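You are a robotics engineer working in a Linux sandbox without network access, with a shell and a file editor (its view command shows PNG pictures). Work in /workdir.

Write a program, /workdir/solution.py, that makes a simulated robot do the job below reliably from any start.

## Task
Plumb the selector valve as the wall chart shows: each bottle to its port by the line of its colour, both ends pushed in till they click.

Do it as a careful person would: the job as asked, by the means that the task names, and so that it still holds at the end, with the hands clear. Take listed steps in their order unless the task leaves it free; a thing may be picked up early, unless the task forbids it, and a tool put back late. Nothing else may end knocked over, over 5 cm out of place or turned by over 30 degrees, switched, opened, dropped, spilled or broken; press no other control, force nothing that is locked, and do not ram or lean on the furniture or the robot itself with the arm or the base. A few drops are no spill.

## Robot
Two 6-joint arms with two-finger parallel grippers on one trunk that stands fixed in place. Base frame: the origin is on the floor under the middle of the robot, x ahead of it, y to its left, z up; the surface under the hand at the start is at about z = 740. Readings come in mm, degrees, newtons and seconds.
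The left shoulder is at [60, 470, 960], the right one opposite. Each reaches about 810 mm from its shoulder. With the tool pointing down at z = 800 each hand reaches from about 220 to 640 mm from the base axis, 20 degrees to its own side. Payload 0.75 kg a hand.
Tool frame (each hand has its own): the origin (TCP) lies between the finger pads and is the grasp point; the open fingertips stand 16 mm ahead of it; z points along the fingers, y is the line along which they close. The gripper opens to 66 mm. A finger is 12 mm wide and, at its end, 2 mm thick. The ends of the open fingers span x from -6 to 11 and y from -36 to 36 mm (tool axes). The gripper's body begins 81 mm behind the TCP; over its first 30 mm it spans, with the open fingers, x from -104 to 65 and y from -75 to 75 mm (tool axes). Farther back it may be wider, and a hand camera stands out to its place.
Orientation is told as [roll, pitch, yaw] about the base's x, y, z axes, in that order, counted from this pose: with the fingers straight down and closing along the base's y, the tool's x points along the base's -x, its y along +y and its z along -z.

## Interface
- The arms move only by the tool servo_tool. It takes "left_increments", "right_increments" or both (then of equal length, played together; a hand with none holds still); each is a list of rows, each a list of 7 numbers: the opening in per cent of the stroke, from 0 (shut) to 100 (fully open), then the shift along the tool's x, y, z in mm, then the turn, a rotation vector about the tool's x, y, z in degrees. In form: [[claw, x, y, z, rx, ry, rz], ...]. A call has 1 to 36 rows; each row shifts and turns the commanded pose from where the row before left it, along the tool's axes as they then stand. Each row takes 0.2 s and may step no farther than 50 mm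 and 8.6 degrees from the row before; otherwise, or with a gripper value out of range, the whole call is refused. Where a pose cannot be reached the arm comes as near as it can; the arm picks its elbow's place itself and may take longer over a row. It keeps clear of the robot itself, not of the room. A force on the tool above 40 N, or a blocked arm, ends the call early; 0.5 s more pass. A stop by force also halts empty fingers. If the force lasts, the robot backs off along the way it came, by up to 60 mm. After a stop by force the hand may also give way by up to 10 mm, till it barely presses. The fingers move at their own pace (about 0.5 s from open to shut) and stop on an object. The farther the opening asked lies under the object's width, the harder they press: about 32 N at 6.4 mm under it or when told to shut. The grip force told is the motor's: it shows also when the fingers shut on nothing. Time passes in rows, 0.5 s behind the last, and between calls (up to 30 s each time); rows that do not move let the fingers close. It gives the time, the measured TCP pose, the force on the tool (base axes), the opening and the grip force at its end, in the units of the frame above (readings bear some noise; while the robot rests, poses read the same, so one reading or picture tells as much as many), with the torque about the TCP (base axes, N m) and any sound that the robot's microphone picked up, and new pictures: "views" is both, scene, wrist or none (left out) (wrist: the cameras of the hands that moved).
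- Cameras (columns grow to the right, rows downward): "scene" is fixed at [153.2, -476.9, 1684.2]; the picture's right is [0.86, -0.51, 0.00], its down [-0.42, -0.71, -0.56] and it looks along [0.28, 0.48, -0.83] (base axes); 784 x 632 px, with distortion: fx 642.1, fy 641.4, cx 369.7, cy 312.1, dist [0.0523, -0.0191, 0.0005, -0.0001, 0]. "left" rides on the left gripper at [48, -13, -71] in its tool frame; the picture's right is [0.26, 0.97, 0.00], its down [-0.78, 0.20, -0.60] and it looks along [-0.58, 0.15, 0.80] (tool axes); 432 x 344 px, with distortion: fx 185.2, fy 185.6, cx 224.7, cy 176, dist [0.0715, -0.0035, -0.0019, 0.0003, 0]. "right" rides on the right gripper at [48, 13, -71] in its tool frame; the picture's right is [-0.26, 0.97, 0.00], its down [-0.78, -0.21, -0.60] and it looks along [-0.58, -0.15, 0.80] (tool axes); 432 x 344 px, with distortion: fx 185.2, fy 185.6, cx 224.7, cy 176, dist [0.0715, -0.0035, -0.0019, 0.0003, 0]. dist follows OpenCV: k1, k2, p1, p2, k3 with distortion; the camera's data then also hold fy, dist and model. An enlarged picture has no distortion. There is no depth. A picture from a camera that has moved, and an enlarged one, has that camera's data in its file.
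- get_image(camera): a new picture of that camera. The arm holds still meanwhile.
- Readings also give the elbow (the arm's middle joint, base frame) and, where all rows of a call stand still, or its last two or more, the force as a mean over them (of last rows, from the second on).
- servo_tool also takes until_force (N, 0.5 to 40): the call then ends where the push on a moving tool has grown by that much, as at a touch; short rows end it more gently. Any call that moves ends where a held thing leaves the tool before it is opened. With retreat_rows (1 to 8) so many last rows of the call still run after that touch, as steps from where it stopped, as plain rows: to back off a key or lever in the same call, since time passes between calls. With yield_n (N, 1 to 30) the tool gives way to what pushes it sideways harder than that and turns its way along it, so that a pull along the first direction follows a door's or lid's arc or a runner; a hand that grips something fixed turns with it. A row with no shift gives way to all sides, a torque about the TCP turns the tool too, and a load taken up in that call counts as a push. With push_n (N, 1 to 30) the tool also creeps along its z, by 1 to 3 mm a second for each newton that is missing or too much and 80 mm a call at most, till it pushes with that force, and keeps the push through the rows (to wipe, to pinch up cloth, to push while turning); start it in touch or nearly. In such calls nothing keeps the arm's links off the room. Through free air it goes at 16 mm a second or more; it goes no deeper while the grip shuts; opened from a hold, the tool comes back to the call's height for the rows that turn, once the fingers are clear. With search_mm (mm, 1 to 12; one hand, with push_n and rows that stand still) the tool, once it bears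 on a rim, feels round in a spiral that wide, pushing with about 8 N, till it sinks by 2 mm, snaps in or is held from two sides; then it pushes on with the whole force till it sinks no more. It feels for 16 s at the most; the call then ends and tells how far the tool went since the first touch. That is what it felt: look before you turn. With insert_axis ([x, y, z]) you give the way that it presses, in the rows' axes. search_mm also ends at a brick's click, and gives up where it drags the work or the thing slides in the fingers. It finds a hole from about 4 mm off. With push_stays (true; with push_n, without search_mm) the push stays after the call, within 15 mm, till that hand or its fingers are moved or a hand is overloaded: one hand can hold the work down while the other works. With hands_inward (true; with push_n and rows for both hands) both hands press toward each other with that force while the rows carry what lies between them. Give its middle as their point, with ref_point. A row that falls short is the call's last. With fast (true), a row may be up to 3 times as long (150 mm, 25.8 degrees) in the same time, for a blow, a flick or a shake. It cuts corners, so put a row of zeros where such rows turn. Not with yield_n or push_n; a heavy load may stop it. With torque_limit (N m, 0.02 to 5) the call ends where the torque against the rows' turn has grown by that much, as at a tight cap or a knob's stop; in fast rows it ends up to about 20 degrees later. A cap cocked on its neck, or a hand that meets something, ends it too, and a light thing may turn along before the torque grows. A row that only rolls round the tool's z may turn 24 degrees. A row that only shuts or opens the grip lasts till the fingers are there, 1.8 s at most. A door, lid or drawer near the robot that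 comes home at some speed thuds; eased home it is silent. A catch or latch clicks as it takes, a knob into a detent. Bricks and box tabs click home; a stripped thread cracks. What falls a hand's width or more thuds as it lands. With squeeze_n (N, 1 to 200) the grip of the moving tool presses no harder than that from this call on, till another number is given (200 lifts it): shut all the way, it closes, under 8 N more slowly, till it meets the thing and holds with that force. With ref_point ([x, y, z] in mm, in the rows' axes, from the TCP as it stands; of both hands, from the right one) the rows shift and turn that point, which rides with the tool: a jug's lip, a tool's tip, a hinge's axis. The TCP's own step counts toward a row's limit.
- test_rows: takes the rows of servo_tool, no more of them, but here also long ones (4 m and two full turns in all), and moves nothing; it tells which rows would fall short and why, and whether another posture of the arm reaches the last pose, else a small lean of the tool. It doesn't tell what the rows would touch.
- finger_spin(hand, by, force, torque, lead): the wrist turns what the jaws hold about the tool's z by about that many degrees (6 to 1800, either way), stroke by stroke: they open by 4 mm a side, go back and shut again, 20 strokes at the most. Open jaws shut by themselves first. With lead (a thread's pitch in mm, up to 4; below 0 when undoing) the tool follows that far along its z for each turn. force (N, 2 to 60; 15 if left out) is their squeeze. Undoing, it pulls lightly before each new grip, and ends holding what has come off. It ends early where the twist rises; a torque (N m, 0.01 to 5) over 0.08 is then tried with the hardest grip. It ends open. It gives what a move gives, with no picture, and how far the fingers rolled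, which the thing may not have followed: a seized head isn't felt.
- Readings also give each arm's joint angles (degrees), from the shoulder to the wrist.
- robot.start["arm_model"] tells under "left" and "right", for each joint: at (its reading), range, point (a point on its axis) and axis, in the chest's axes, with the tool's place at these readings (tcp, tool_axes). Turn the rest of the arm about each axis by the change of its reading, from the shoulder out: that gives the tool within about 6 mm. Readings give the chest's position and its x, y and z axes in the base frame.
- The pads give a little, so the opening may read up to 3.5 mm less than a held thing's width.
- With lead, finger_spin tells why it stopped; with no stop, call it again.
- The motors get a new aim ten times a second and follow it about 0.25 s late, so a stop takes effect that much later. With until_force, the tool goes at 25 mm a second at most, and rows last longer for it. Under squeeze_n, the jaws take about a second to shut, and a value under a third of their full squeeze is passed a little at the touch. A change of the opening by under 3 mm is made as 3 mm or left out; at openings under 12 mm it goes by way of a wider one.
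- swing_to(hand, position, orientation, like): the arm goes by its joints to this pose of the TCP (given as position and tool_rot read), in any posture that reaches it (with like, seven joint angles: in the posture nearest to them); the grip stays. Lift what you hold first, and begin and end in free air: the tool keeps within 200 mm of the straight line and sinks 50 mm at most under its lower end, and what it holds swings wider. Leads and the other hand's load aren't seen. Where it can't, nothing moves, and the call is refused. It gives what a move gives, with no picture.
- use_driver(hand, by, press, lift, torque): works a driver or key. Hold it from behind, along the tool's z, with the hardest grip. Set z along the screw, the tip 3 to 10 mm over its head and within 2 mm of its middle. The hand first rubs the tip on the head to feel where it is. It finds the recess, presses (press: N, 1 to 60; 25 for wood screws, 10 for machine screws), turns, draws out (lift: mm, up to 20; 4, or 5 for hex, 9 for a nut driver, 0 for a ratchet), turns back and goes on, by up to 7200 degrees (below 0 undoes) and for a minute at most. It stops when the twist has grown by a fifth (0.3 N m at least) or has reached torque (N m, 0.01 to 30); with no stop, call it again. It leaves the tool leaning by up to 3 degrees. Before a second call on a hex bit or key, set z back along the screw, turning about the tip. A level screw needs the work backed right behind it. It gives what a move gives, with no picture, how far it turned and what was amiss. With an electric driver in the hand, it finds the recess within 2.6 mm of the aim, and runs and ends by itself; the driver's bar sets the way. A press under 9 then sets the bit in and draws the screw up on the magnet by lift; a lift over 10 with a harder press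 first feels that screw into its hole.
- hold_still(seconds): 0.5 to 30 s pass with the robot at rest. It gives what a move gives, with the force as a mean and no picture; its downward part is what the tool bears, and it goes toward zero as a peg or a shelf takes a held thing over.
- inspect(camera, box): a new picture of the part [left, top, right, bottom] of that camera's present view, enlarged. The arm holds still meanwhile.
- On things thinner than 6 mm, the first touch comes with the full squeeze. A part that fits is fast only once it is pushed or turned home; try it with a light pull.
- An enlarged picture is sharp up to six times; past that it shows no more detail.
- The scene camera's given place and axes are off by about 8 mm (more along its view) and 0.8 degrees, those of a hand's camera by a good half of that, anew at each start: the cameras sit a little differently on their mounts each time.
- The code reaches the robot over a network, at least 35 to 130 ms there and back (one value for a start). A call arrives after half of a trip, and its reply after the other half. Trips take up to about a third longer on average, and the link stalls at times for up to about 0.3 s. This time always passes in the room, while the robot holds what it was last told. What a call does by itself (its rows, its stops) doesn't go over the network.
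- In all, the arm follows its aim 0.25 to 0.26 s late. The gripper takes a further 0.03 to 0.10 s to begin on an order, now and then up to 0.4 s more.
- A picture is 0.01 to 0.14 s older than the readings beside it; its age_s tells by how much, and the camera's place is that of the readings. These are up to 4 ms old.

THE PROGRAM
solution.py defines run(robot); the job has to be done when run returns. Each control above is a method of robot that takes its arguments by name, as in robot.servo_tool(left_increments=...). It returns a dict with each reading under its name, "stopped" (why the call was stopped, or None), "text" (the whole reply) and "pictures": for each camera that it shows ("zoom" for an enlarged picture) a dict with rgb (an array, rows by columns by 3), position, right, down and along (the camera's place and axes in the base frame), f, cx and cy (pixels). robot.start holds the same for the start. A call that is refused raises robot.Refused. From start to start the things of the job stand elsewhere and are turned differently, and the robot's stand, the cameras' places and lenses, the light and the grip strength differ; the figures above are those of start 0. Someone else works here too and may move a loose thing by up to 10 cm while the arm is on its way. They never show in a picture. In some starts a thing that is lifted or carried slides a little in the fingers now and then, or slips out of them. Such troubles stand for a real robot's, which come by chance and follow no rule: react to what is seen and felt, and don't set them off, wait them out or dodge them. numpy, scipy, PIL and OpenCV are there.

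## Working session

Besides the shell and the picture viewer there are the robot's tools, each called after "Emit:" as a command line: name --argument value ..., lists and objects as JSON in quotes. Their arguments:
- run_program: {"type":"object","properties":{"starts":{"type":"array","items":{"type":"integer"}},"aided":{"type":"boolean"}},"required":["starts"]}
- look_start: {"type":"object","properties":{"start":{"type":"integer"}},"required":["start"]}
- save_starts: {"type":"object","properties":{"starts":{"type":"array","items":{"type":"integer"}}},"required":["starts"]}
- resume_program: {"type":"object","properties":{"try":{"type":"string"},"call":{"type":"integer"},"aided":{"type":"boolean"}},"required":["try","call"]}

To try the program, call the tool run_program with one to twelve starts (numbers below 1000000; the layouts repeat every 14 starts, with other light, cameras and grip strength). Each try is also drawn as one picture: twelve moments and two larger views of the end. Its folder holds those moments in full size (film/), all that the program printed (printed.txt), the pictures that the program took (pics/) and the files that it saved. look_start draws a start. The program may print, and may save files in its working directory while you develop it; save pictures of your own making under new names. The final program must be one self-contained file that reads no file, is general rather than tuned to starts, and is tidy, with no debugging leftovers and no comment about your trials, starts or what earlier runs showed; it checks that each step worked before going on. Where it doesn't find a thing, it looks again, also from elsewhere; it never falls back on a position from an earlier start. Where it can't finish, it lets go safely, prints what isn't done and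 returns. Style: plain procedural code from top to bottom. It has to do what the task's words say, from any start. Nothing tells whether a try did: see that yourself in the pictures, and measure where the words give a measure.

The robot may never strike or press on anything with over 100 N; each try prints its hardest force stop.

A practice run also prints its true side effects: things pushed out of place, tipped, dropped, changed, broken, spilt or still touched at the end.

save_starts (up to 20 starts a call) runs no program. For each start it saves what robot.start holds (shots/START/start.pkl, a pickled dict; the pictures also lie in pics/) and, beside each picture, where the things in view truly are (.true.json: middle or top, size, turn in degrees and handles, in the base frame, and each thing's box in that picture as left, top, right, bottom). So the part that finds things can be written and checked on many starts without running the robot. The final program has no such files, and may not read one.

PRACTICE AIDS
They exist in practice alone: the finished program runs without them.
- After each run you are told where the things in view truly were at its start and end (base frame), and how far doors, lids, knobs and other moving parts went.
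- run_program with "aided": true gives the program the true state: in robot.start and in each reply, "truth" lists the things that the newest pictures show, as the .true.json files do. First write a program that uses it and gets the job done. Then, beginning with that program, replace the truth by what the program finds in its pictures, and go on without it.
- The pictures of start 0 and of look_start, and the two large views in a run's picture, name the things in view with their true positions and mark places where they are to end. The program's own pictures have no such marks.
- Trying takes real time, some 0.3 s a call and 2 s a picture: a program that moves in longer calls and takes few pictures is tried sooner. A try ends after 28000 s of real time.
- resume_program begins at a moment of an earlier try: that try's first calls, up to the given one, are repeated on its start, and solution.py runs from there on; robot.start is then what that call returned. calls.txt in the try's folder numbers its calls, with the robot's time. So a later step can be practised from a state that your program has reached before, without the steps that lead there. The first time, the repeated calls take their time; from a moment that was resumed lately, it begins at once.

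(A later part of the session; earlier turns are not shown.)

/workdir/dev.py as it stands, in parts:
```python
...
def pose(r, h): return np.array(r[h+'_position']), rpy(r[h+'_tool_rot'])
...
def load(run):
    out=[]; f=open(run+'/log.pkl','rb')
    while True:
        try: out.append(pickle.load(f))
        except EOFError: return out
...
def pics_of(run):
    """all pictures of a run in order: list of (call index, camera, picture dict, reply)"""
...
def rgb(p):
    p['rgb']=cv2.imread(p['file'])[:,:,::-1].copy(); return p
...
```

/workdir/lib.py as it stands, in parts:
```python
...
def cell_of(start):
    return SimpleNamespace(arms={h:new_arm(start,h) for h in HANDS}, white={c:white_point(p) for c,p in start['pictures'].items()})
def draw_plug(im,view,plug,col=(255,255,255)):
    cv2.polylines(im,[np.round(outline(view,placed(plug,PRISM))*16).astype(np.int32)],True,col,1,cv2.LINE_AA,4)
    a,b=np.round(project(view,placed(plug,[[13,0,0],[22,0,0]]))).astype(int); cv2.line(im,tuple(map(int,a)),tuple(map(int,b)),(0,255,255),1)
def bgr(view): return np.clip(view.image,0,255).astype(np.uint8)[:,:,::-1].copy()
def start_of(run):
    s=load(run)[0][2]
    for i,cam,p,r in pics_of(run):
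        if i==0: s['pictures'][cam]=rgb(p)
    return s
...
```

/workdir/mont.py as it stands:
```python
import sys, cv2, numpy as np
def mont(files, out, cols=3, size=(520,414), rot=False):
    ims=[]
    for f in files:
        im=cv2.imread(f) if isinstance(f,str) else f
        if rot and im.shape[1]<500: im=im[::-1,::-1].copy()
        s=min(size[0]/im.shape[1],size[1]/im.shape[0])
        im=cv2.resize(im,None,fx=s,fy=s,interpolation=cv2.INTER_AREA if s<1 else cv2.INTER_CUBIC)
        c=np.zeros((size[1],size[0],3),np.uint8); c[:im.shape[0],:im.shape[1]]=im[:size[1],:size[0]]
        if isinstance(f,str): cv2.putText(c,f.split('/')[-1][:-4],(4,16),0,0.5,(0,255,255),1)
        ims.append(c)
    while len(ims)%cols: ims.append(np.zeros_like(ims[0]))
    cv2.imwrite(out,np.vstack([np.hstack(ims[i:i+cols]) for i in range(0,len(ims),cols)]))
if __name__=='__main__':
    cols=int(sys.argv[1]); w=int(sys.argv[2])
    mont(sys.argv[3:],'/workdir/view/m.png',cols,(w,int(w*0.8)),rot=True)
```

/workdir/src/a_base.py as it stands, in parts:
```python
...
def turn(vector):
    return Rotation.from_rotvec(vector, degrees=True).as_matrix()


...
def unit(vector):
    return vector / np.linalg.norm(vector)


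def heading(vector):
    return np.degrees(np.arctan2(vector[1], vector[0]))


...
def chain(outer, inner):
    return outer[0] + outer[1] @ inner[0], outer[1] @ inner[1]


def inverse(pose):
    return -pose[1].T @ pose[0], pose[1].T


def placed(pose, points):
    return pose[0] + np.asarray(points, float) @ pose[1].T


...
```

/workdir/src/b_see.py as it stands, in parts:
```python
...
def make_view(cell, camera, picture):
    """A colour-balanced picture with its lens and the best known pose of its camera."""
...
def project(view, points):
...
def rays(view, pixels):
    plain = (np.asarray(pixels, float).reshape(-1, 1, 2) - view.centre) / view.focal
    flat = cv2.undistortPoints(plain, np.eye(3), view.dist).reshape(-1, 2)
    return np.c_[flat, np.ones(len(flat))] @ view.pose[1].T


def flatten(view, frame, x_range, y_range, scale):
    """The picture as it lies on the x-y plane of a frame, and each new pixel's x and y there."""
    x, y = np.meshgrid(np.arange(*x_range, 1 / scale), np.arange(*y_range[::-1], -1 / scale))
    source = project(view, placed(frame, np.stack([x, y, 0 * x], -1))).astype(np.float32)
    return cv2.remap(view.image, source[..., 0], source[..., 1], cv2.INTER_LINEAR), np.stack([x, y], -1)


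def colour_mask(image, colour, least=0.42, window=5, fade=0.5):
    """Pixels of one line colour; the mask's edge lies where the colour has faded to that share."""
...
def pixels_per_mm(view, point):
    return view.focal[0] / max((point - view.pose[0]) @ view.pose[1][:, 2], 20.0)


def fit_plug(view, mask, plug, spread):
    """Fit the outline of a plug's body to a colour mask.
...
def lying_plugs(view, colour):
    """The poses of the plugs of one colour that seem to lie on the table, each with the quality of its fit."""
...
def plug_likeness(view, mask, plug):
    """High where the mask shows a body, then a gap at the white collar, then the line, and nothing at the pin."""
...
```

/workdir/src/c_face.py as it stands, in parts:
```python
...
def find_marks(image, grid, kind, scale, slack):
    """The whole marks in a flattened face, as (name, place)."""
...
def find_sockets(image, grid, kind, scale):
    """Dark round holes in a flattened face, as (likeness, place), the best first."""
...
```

Emit:
run_program --starts '[0]' --aided true

```text
start 0: the program ran to its end; ended at 54 s after 66 calls; force stops 0; side effects: ln yellow line a is still touched; picture: runs/009_start0/film.png
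truly, at the start (base frame, mm): green line middle [237.0, 9.0, 743.0]; green connector middle [227.0, 250.0, 747.0], turned -2.0 degrees; red line middle [272.0, -30.0, 743.0]; red connector middle [261.0, 210.0, 747.0], turned -10.0 degrees; red connector middle [283.0, -271.0, 747.0], turned -3.0 degrees; purple line middle [327.0, -22.0, 743.0]; purple connector middle [325.0, 219.0, 747.0], turned -7.0 degrees; purple connector middle [328.0, -263.0, 747.0], turned -4.0 degrees; yellow line middle [358.0, -55.0, 743.0]; yellow connector middle [356.0, 186.0, 747.0], turned -7.0 degrees; yellow connector middle [359.0, -295.0, 747.0], turned -6.0 degrees; blue line middle [395.0, -23.0, 743.0]; blue connector middle [392.0, 218.0, 747.0], turned -5.0 degrees; blue connector middle [397.0, -263.0, 747.0], turned -6.0 degrees; bottle station middle [538.0, 138.0, 826.0], turned -62.0 degrees; selector valve middle [601.0, -161.0, 797.0], turned -83.0 degrees
truly, at the end (base frame, mm): green line middle [237.0, 9.0, 743.0]; green connector middle [227.0, 250.0, 747.0], turned -2.0 degrees; red line middle [272.0, -30.0, 743.0]; red connector middle [261.0, 210.0, 747.0], turned -10.0 degrees; red connector middle [283.0, -271.0, 747.0], turned -3.0 degrees; purple line middle [327.0, -22.0, 743.0]; purple connector middle [325.0, 219.0, 747.0], turned -7.0 degrees; purple connector middle [328.0, -263.0, 747.0], turned -4.0 degrees; yellow line middle [367.0, -47.0, 745.0]; yellow connector middle [454.0, 153.0, 785.0], turned 23.0 degrees; yellow connector middle [362.0, -282.0, 747.0], turned -175.0 degrees; blue line middle [395.0, -23.0, 743.0]; blue connector middle [392.0, 218.0, 747.0], turned -8.0 degrees; blue connector middle [397.0, -263.0, 747.0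], turned -3.0 degrees; bottle station middle [538.0, 138.0, 826.0], turned -62.0 degrees; selector valve middle [601.0, -161.0, 797.0], turned -83.0 degrees
```

```bash
cd /workdir; cut -c1-300 runs/009_start0/out.txt | tail -n +9; ls runs/009_start0/; rm -f view/m.png; python3 mont.py 4 480 $(ls runs/009_start0/pics/*.png | tail -n 12)
```

```text
found [(array([365.03, 194.03, 756.54]), np.float64(85.70009372492866), np.float64(0.8280164957329316))]
12 go left [364.7  189.65 803.89] [1.95 0.23] 1 [ 50.44  37.2   89.3  -17.74  72.66 144.38] [ 0.8 -1.7  2.4]
13  up 35 plug [364.17 194.37 754.22] [ 1.44 -0.11 -4.46] 0.88 0.87 in tool [17.76  1.86 45.44]
16 go left [363.83 189.98 778.57] [1.8  0.31] 2 [ 50.93  40.42  89.39 -18.14  70.08 145.64] [0.5 0.1 0.8]
17  up 12 plug [364.36 191.93 754.12] [ 1.98  0.61 -4.66] 0.87 0.83 in tool [ 8.21 -1.64 21.97]
24 go left [364.01 187.55 766.47] [0.38 0.34] 6 [ 50.91  41.97  88.74 -17.97  68.91 145.92] [ 3.9 -3.5 -2.5]
25  up 0 plug [364.8  191.21 753.71] [ 2.11  0.55 -4.77] 0.87 0.81 in tool [ 2.07 -0.69 13.39]
28 go left [363.2 172.7 836.4] [1.4  0.18] 1 [ 52.24  35.91  84.07 -16.77  79.61 143.36] [-0.4  0.1 -3.6]
held [5.72 0.09 6.18] [   1.36 -150.19    2.81] 0.5901154109309169 0.7414421346398645
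31 go left [442.67 147.08 888.9 ] [0.5  0.42] 1 [ 50.95  28.15  88.38 -33.44  58.67  93.42] [ 4.1 -6.3 -1.8]
  sockets [(0.97, array([73.33,  2.33])), (0.91, array([75.67, -2.02]))]
35 go left [451.71 151.34 868.9 ] [1.7  0.12] 1 [ 49.72  30.3   89.08 -34.85  55.66  94.89] [ 0.9 -2.3  2.1]
  sockets []
45 go left [460.76 155.61 838.9 ] [1.28 0.28] 7 [ 48.88  33.94  89.28 -36.44  52.43  96.73] [-0.2  1.6 -3.6]
  sockets [(1.0, array([42.33,  2.98])), (0.97, array([44.33, -1.  ])), (0.83, array([39.66,  7.99]))]
52 go left [460.76 155.61 823.9 ] [0.66 0.54] 4 [ 48.69  35.39  89.56 -36.93  50.8   98.22] [-5.5  0.6 -2.4]
  sockets [(0.97, array([49.33, -7.67])), (0.92, array([42.  ,  5.67]))]
62 go left [458.95 154.76 798.9 ] [0.81 0.12] 7 [ 48.97  38.09  90.5  -39.21  48.08 101.2 ] [-1.  -0.4  1.9]
  sockets [(1.0, array([45.33,  3.01])), (0.93, array([49.66, -4.34])), (0.92, array([41.67,  9.33])), (0.8, array([43.33,  6.33]))]
held [  8.7   -1.67 -12.63] [  -6.84 -156.82   -0.07] 0.3387629087161583 0.7927256146081234
calls.txt
ck_pre_66.pkl
film
film.png
log.pkl
out.txt
pics
printed.txt
solution.py
```

View /workdir/view/m.png

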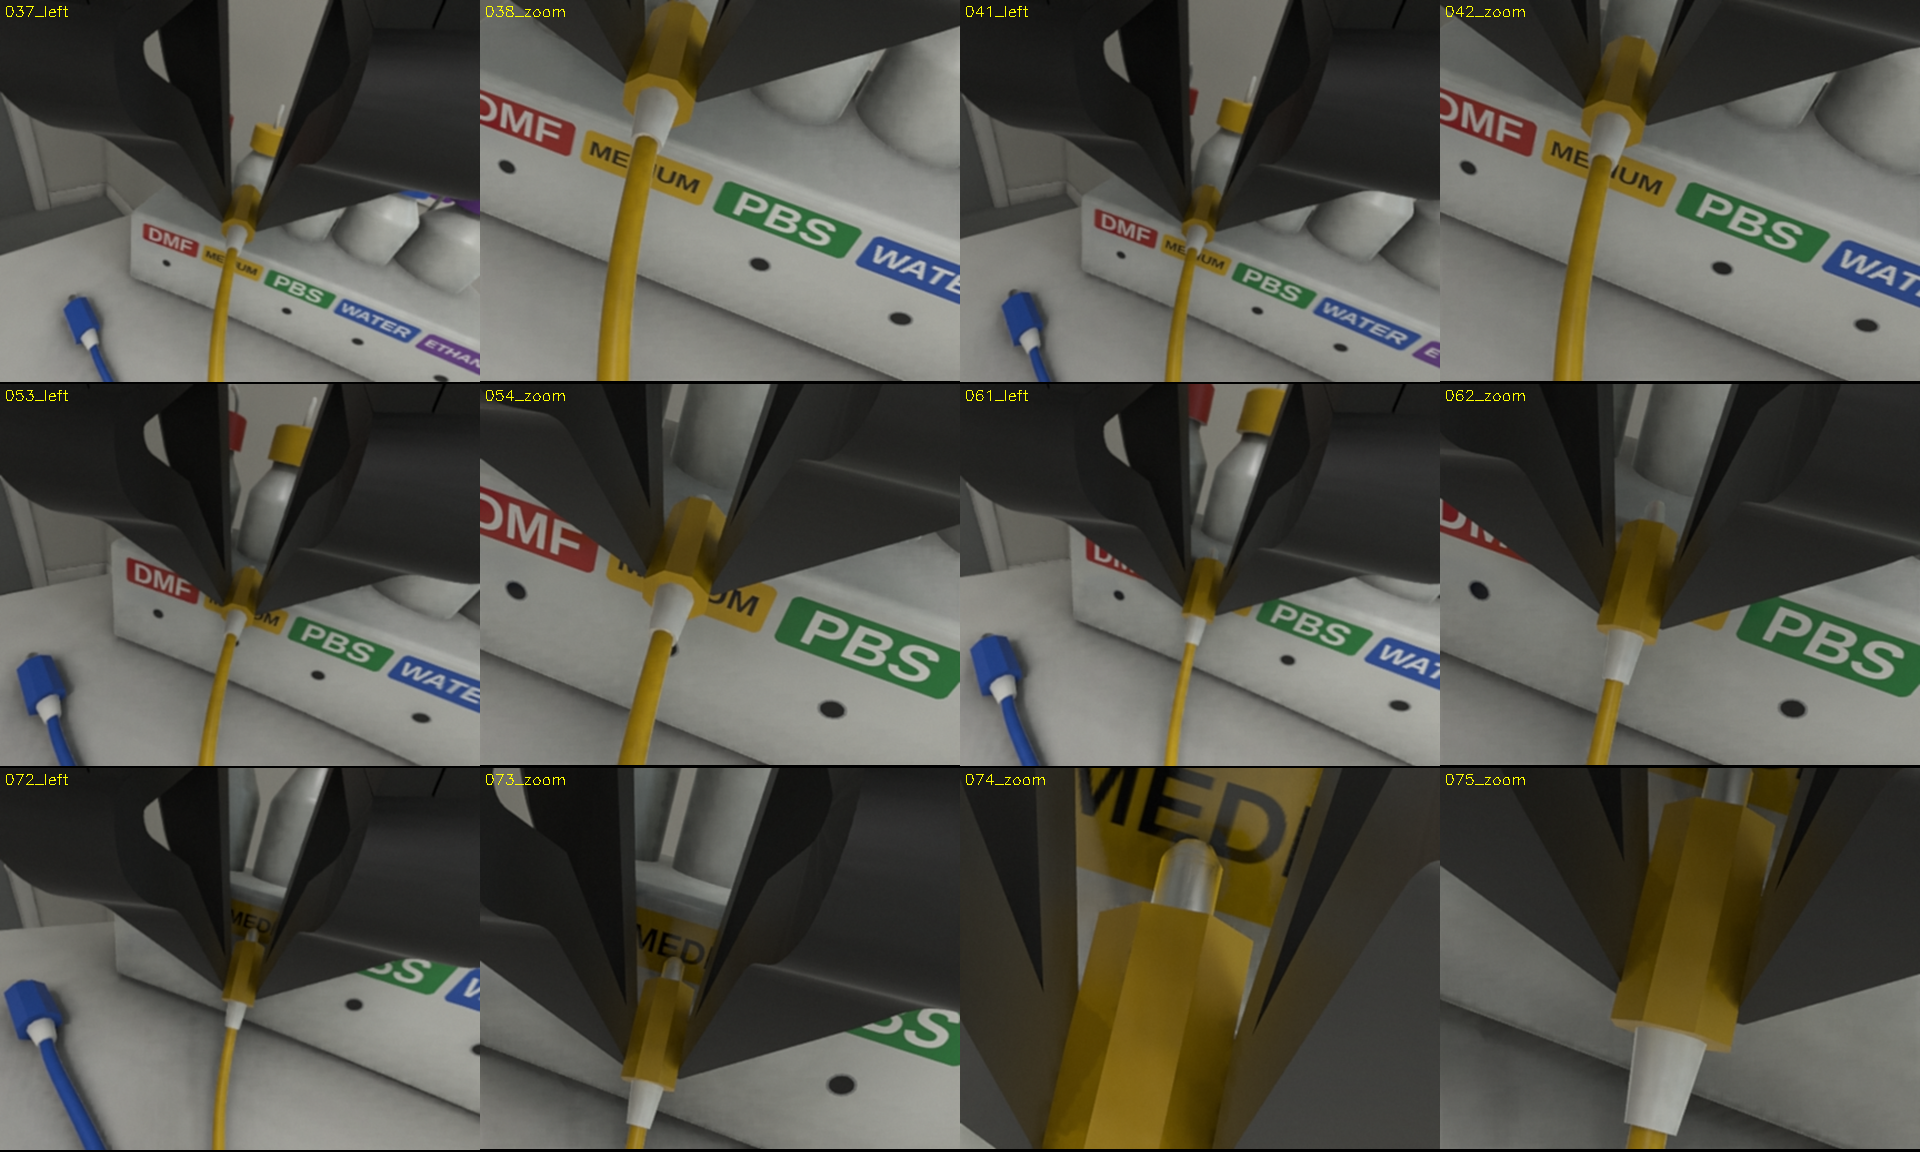

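```bash
cd /workdir; cat > t11.py <<'EOF'
from lib import *
from mont import mont
run='runs/009_start0'
s=start_of(run); cell=cell_of(s); cell.arms['left'].tip_shift=np.array([-0.65,7.05,2.4])
d,st,extra,n=pickle.load(open(run+'/ck_pre_66.pkl','rb')); face=extra['face']; names=extra['names']; print(face)
ims=[]
for i,cam,p,r in pics_of(run):
    if p['file'][-12:-4] in ('038_zoom','042_zoom','054_zoom'):
        v=make_view(cell,'left',rgb(p))
        image,grid=flatten(v,face,(-185,185),(-50,90),3.0)
        so=find_sockets(image,grid,'station',3.0); print([(round(float(q),2),p) for q,p in so][:12]); print(find_marks(image,grid,'station',3.0,0.2))
        ims.append(np.clip(image,0,255).astype(np.uint8)[:,:,::-1])
    if i==29:
        v=make_view(cell,'left',rgb(p)); im=bgr(v); m=colour_mask(v.image,'yellow',window=9)
        last=np.hstack([im[::-1,::-1],m[::-1,::-1,None].repeat(3,2)*255])
ims.append(np.pad(last,((0,0),(0,1110-864),(0,0))))
cv2.imwrite('view/m.png',np.vstack(ims))
EOF
rm -f view/m.png; python3 t11.py
```

```text
(array([509.45, 123.12, 787.71]), array([[ 0.43,  0.01, -0.9 ],
       [-0.9 , -0.06, -0.43],
       [-0.06,  1.  , -0.02]]))
[(1.0, array([-86.98,  79.33])), (1.0, array([-120.33,   68.33])), (1.0, array([-129.99,   49.35])), (0.99, array([-107.41,  -14.  ])), (0.98, array([ -0.93, -16.97])), (0.97, array([ 53.14, -18.5 ])), (0.95, array([-95.97,  76.33])), (0.93, array([-102.96,   74.  ])), (0.92, array([-71.98,  84.33])), (0.86, array([-124.99,  -39.99]))]
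[('red', array([-101.79,   11.97])), ('green', array([-0.72,  9.32])), ('blue', array([44.77,  7.72]))]
[(1.0, array([-91.64,  74.66])), (0.98, array([-107.1 ,  -14.78])), (0.97, array([-99.99,  72.  ])), (0.97, array([  1.18, -18.04])), (0.97, array([ 56.37, -19.73])), (0.93, array([-124.65,   64.33])), (0.92, array([43.  , 55.66])), (0.9, array([-127.32,   -6.32])), (0.85, array([-83.95,  77.  ]))]
[('red', array([-101.61,   11.48])), ('green', array([1.41, 8.6 ]))]
[(1.0, array([-69.65,  74.  ])), (1.0, array([-72.32,  73.33])), (1.0, array([ 7.66, 70.01])), (1.0, array([-123.65,   60.  ])), (0.99, array([ 42.33, -34.  ])), (0.97, array([-105.89,  -14.56])), (0.97, array([-43.98,  80.66])), (0.96, array([  4.42, -17.86])), (0.95, array([ 34.33, -39.44])), (0.95, array([ 37.67, -39.29])), (0.95, array([ 38.33, -39.36])), (0.93, array([-55.66,  77.66]))]
[('red', array([-101.34,   11.4 ])), ('green', array([4.  , 9.06]))]
```

View /workdir/view/m.png

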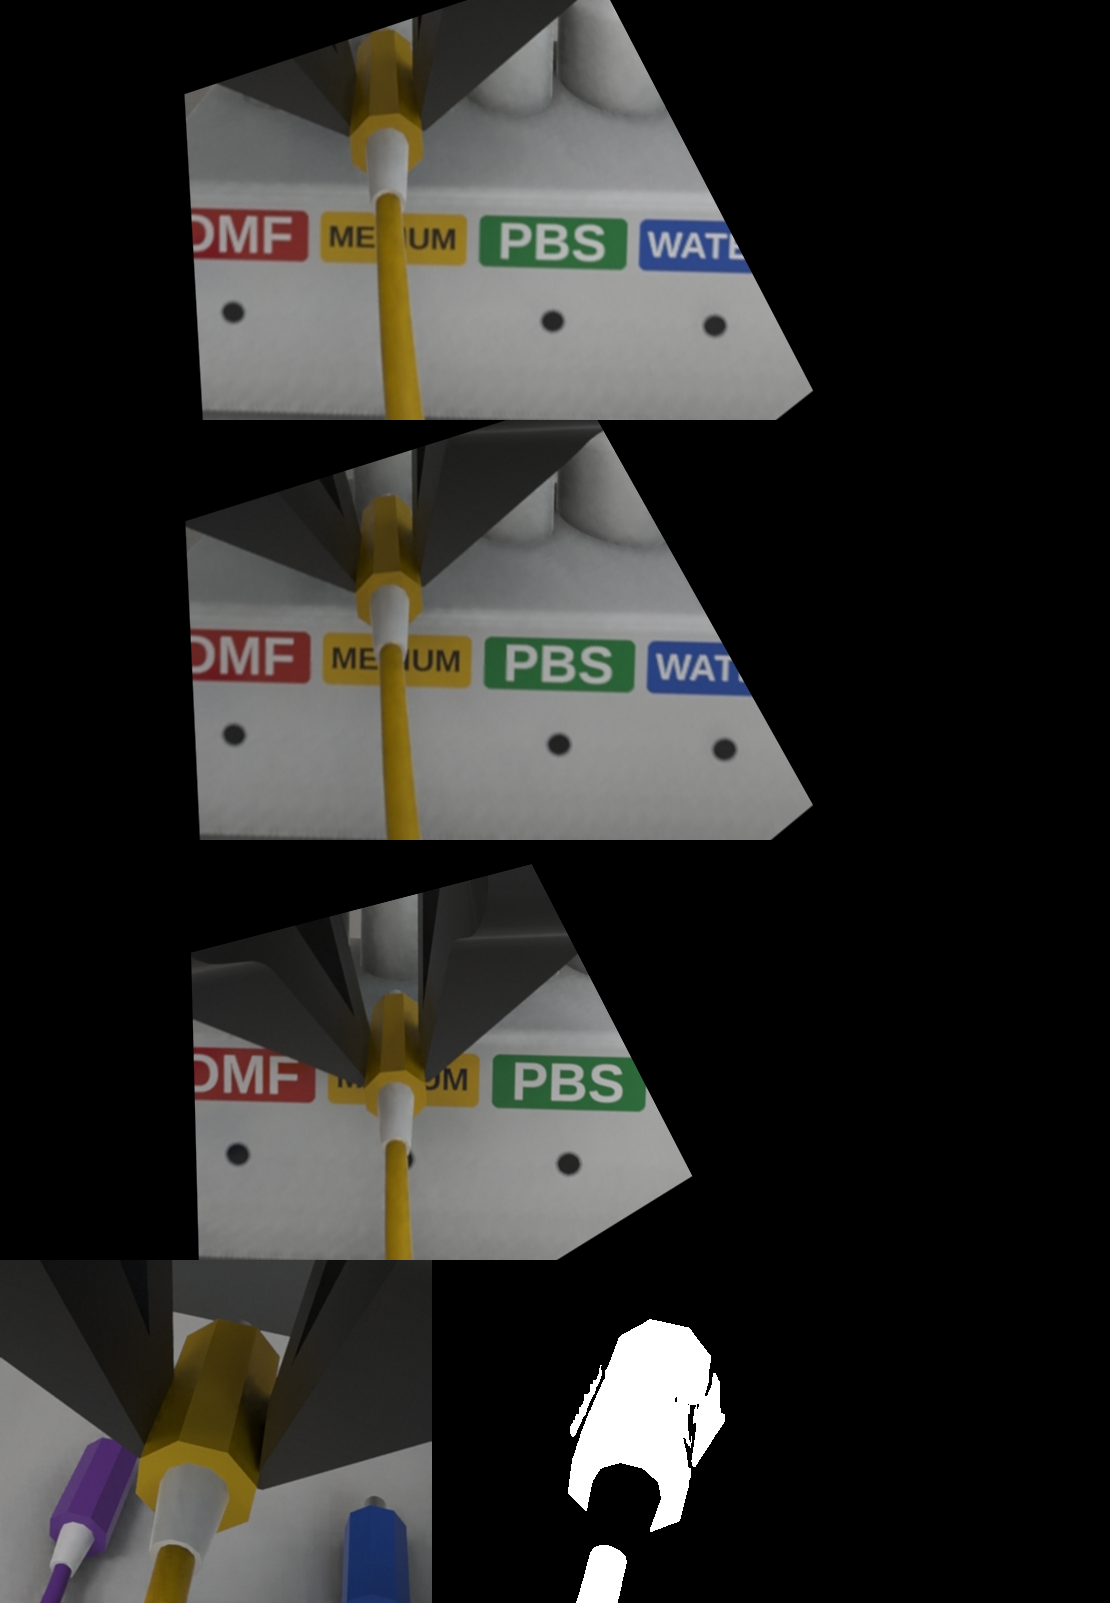

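```bash
cd /workdir; cat > t12.py <<'EOF'
from lib import *
from mont import mont
from scipy.optimize import minimize
def plug_edges(r1=4.4,r2=3.0,L=11.0,half=13.0,rad=6.5):
    angles=np.radians(np.arange(9)*45-22.5)
    corner=np.c_[0*angles,np.cos(angles),np.sin(angles)]/np.cos(np.pi/8)
    flat=np.c_[0*angles,np.cos(angles+np.pi/8),np.sin(angles+np.pi/8)]
    X=np.array([1.0,0,0]); out=[]
    for k in range(8):
        def add(a,b,n1,n2,count):
            for s in (np.arange(count)+0.5)/count: out.append([a+(b-a)*s,unit(b-a),n1,n2])
        add(half*X+rad*corner[k],half*X+rad*corner[k+1],flat[k],X,4)
        add(-half*X+rad*corner[k],-half*X+rad*corner[k+1],flat[k],-X,4)
        add(half*X+rad*corner[k+1],-half*X+rad*corner[k+1],flat[k],flat[k+1],8)
        c0,c1=flat[k]-X*(r1-r2)/L,flat[k+1]-X*(r1-r2)/L
        add(-half*X+r1*corner[k],-half*X+r1*corner[k+1],c0,c0,3)
        add(-(half+L)*X+r2*corner[k],-(half+L)*X+r2*corner[k+1],c0,c0,2)
        add(-half*X+r1*corner[k+1],-(half+L)*X+r2*corner[k+1],c0,c1,4)
    return np.array(out).transpose(1,0,2)
def gradients(view,blur):
    im=cv2.GaussianBlur(np.sqrt(np.maximum(view.image,0)+4),(0,0),blur)
    return [cv2.Sobel(im,cv2.CV_32F,dx,1-dx)*blur/8 for dx in (1,0)]
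def edge_scores(view,grad,pos,axes,E,g0=0.12,draw=None):
    P,T,N1,N2=np.einsum('nij,kpj->knpi',axes,E); P=P+pos[:,None]
    toward=view.pose[0]-P
    vis=np.maximum((toward*N1).sum(-1),(toward*N2).sum(-1))/np.linalg.norm(toward,axis=-1)
    vis=np.clip(vis*15,0,1)
    px=project(view,P); t=project(view,P+0.1*T)-px; t/=np.linalg.norm(t,axis=-1,keepdims=True)+1e-9
    m=px.astype(np.float32)
    gx,gy=[cv2.remap(g,m[...,0],m[...,1],cv2.INTER_LINEAR) for g in grad]
    across=np.linalg.norm(gx*t[...,1:]-gy*t[...,:1],axis=-1); along=np.linalg.norm(gx*t[...,:1]+gy*t[...,1:],axis=-1)
    g=np.maximum(across-along,0)
    if draw is not None:
        for p,w,q in zip(px[0],vis[0],g[0]):
            if w>0.3: cv2.circle(draw,tuple(int(x) for x in np.round(p*16)),20,(0,255,0) if q>g0 else (0,0,255),-1,cv2.LINE_AA,4)
    return (vis*g/(g+g0)).sum(1)/vis.sum(1)
def poses_of(view,params):
    # params: x,y,z,pitch in tool
    R=Rotation.from_rotvec(np.c_[0*params[:,3],params[:,3],0*params[:,3]],degrees=True).as_matrix()
    return placed(view.tool,params[:,:3]),view.tool[1]@R
def fit_held(view,guess,E,wide=True):
    cam=chain(inverse(view.tool),view.pose)[0]
    ray=unit((guess[:3]-cam)*[1,0,1]); basis=np.array([[*ray,0],[ray[2],0,-ray[0],0],[0,1,0,0],[0,0,0,1.0]])
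    ppm=pixels_per_mm(view,placed(view.tool,guess[:3]))
    cands=guess[None]
    for steps,counts,blur,keep in (((3,1,0.8,6),(3,7,1,8),0.6,12),((1.2,0.4,0.4,2.5),(2,2,1,2),0.3,5),((0.5,0.15,0.15,1),(2,2,1,2),0.15,2),((0.2,0.06,0.06,0.4),(2,2,2,2),0.12,1)):
        offs=np.array(list(product(*[np.arange(-c,c+1)*s for s,c in zip(steps,counts)])))@basis
        trial=(cands[:,None]+offs).reshape(-1,4); grad=gradients(view,max(blur*ppm,0.8))
        sc=np.concatenate([edge_scores(view,grad,*poses_of(view,trial[i:i+500]),E) for i in range(0,len(trial),500)])
        cands=trial[np.argsort(-sc)[:keep]]
    return cands[0],sc.max(),grad
if __name__=='__main__':
  ims=[]; E=plug_edges()
  for run,names in (('runs/008_start0',['035_zoom','038_zoom','041_zoom']),('runs/009_start0',['031_zoom','034_zoom','038_zoom','042_zoom','054_zoom','062_zoom','073_zoom','075_zoom'])):
    s=start_of(run); cell=cell_of(s); cell.arms['left'].tip_shift=np.array([-0.65,7.05,2.4])
    for i,cam,p,r in pics_of(run):
        if p['file'][-12:-4] in names or (run[7]=='9' and i in (25,29)):
            v=make_view(cell,'left',rgb(p)); t=time.time()
            q,sc,grad=fit_held(v,np.array([1.5,0,13,-155.]),E)
            print(p['file'][-12:-4],q,round(sc,3),round(time.time()-t,2))
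            im=bgr(v); edge_scores(v,grad,*poses_of(v,q[None]),E,draw=im); ims.append(im)
  mont(ims,'view/m.png',4,(480,384),rot=True)
EOF
rm -f view/m.png; python3 t12.py
```

```text
035_zoom [   1.5     0.34   13.81 -158.5 ] 0.567 1.13
038_zoom [   1.28    0.34   14.26 -158.9 ] 0.571 1.09
041_zoom [   1.35    0.31   14.29 -158.5 ] 0.558 1.11
029_zoom [   1.45   -0.55   14.58 -158.5 ] 0.609 1.12
033_zoom [   1.28    0.34   14.6  -158.6 ] 0.586 1.13
038_zoom [   1.18    0.31   14.77 -158.9 ] 0.651 1.16
042_zoom [   1.52    0.19   14.16 -159.3 ] 0.679 1.07
054_zoom [   0.7     0.31   14.62 -163.5 ] 0.648 1.07
062_zoom [  -2.07    0.55   13.5  -203.  ] 0.677 1.08
073_zoom [  -1.12    0.4    11.85 -203.  ] 0.771 1.12
075_zoom [  -1.4     0.61   12.15 -203.4 ] 0.715 1.14
```

View /workdir/view/m.png

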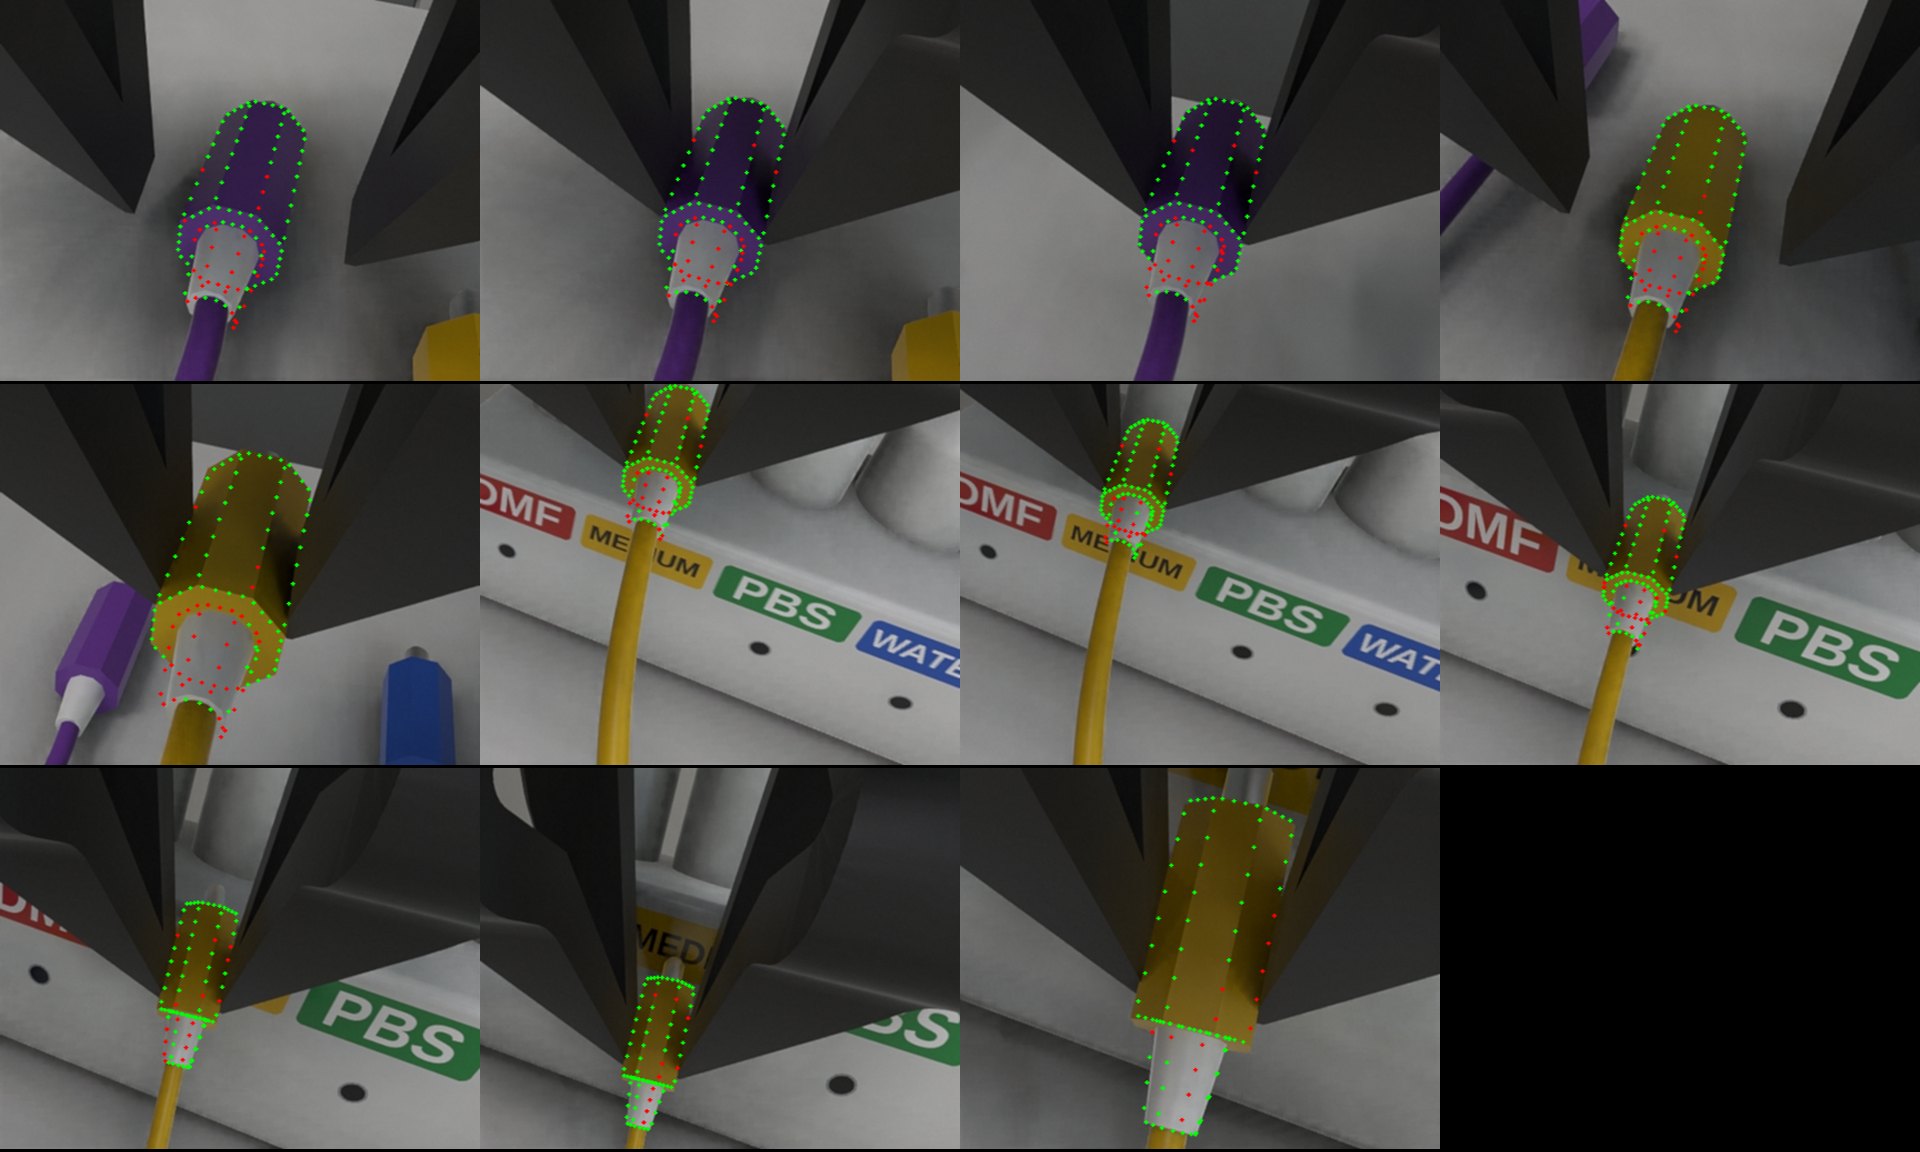

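```bash
cd /workdir; cat > t13.py <<'EOF'
from t12 import *
views=[]
run='runs/008_start0'; s=start_of(run); cell=cell_of(s); cell.arms['left'].tip_shift=np.array([-0.65,7.05,2.4]); cell.arms['right'].tip_shift=np.array([-7.19,-3.34,3.19])
for i,cam,p,r in pics_of(run):
    n=p['file'][-12:-4]
    if n in ('010_zoom','013_zoom','024_zoom','035_zoom','062_zoom','072_zoom'):
        v=make_view(cell,'left' if n<'04' else 'right',rgb(p))
        f=lying_plugs(v,'purple'); pl=f[0][0]
        if n>'04' and pl[1][1,0]>0: pl=(pl[0],pl[1]@turn([0,0,180]))
        views.append((v,pl))
ims=[]
for v,pl in views:
    x=np.r_[np.zeros(6),4.0,2.6,11,13]
    for blur in (3,1.5,1.0):
        grad=gradients(v,blur)
        def f(x,draw=None):
            P=chain(pl,(x[:3],turn(x[3:6]*4)))
            return -edge_scores(v,grad,P[0][None],P[1][None],plug_edges(*x[6:]),draw=draw)[0]
        for k in range(2): x=minimize(f,x,method='Nelder-Mead',options=dict(initial_simplex=np.r_[x[None],x+np.eye(10)*0.15*blur],maxfev=900)).x
    im=bgr(v); print(x,f(x,im),pl[0]); ims.append(im)
mont(ims,'view/m.png',3,(640,512),rot=True)
EOF
rm -f view/m.png; time python3 t13.py
```

```text
Traceback (most recent call last):
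  File "/workdir/t13.py", line 8, in <module>
    f=lying_plugs(v,'purple'); pl=f[0][0]
                                  ~^^^
IndexError: list index out of range

real	0m0.804s
user	0m0.904s
sys	0m0.067s
```

View /workdir/view/m.png

```text
The path /workdir/view/m.png does not exist. Please provide a valid path.
```

```bash
cd /workdir; cat > t14.py <<'EOF'
from t12 import *
run='runs/008_start0'; s=start_of(run); cell=cell_of(s); cell.arms['left'].tip_shift=np.array([-0.65,7.05,2.4]); cell.arms['right'].tip_shift=np.array([-7.19,-3.34,3.19])
ims=[]
for i,cam,p,r in pics_of(run):
    n=p['file'][-12:-4]
    if n in ('010_zoom','013_zoom','024_zoom','035_zoom','062_zoom','072_zoom'):
        v=make_view(cell,'left' if n<'04' else 'right',rgb(p)); im=bgr(v)
        mask=colour_mask(v.image,'purple'); im[mask>0]//=2; im[mask>0,1]+=60
        level = TABLE + PLUG_RADIUS
        rows, columns = np.nonzero(mask)
        depth = (level - v.pose[0][2]) / np.minimum(rays(v, np.c_[columns, rows])[:, 2], -1e-3)
        thickness = np.zeros(mask.shape, np.float32)
        thickness[rows, columns] = cv2.distanceTransform(mask, cv2.DIST_L2, 5)[rows, columns] * depth / v.focal[0]
        count, labels, _, centres = cv2.connectedComponentsWithStats((thickness > 3.8).astype(np.uint8))
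        for label in range(1,count):
            ray = rays(v, centres[label])[0]; centre = v.pose[0] + ray * (level - v.pose[0][2]) / ray[2]
            guesses = [(centre, turn([0, 0, yaw])) for yaw in range(0, 360, 10)]
            guess = max(guesses, key=lambda pose: plug_likeness(v, mask, pose))
            plug, followed, fill = fit_plug(v, mask, guess, np.array([15, 15, 15, 5, 4, 20.0]))
            print(n,centre,heading(guess[1][:,0]),thickness[labels==label].max(),'->',plug[0],heading(plug[1][:,0]),followed,fill)
            draw_plug(im,v,plug)
        ims.append(im)
mont(ims,'view/m.png',3,(480,384),rot=True)
EOF
rm -f view/m.png; time python3 t14.py
```

```text
010_zoom [333.76 236.7  746.5 ] 80.0 7.28342 -> [333.71 229.83 754.45] 85.34509720691243 0.8808344103753343 0.8960222944800325
013_zoom [333.93 235.98 746.5 ] 80.0 7.4730377 -> [333.76 226.78 754.26] 85.2731027294063 0.8844734842382738 0.8689876526061796
024_zoom [334.79 235.55 746.5 ] 80.0 7.5765347 -> [333.94 224.97 753.77] 84.94425223774499 0.7591164157111686 0.7908835614189165
035_zoom [336.02 238.36 746.5 ] 80.0 6.163114 -> [334.33 223.81 753.66] 85.10057595010339 0.5882641016312719 0.6835534216778685
062_zoom [ 336.76 -262.72  746.5 ] -90.00000000000001 4.8731923 -> [ 332.11 -264.7   736.61] -104.3232837444427 0.24557708800990413 0.6368000784541453
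072_zoom [ 333.99 -262.35  746.5 ] -80.00000000000003 7.738831 -> [ 331.39 -264.43  743.14] -89.3144303565508 0.8584072993866585 0.9380634404201074
real	0m0.921s
user	0m1.045s
sys	0m0.051s
```

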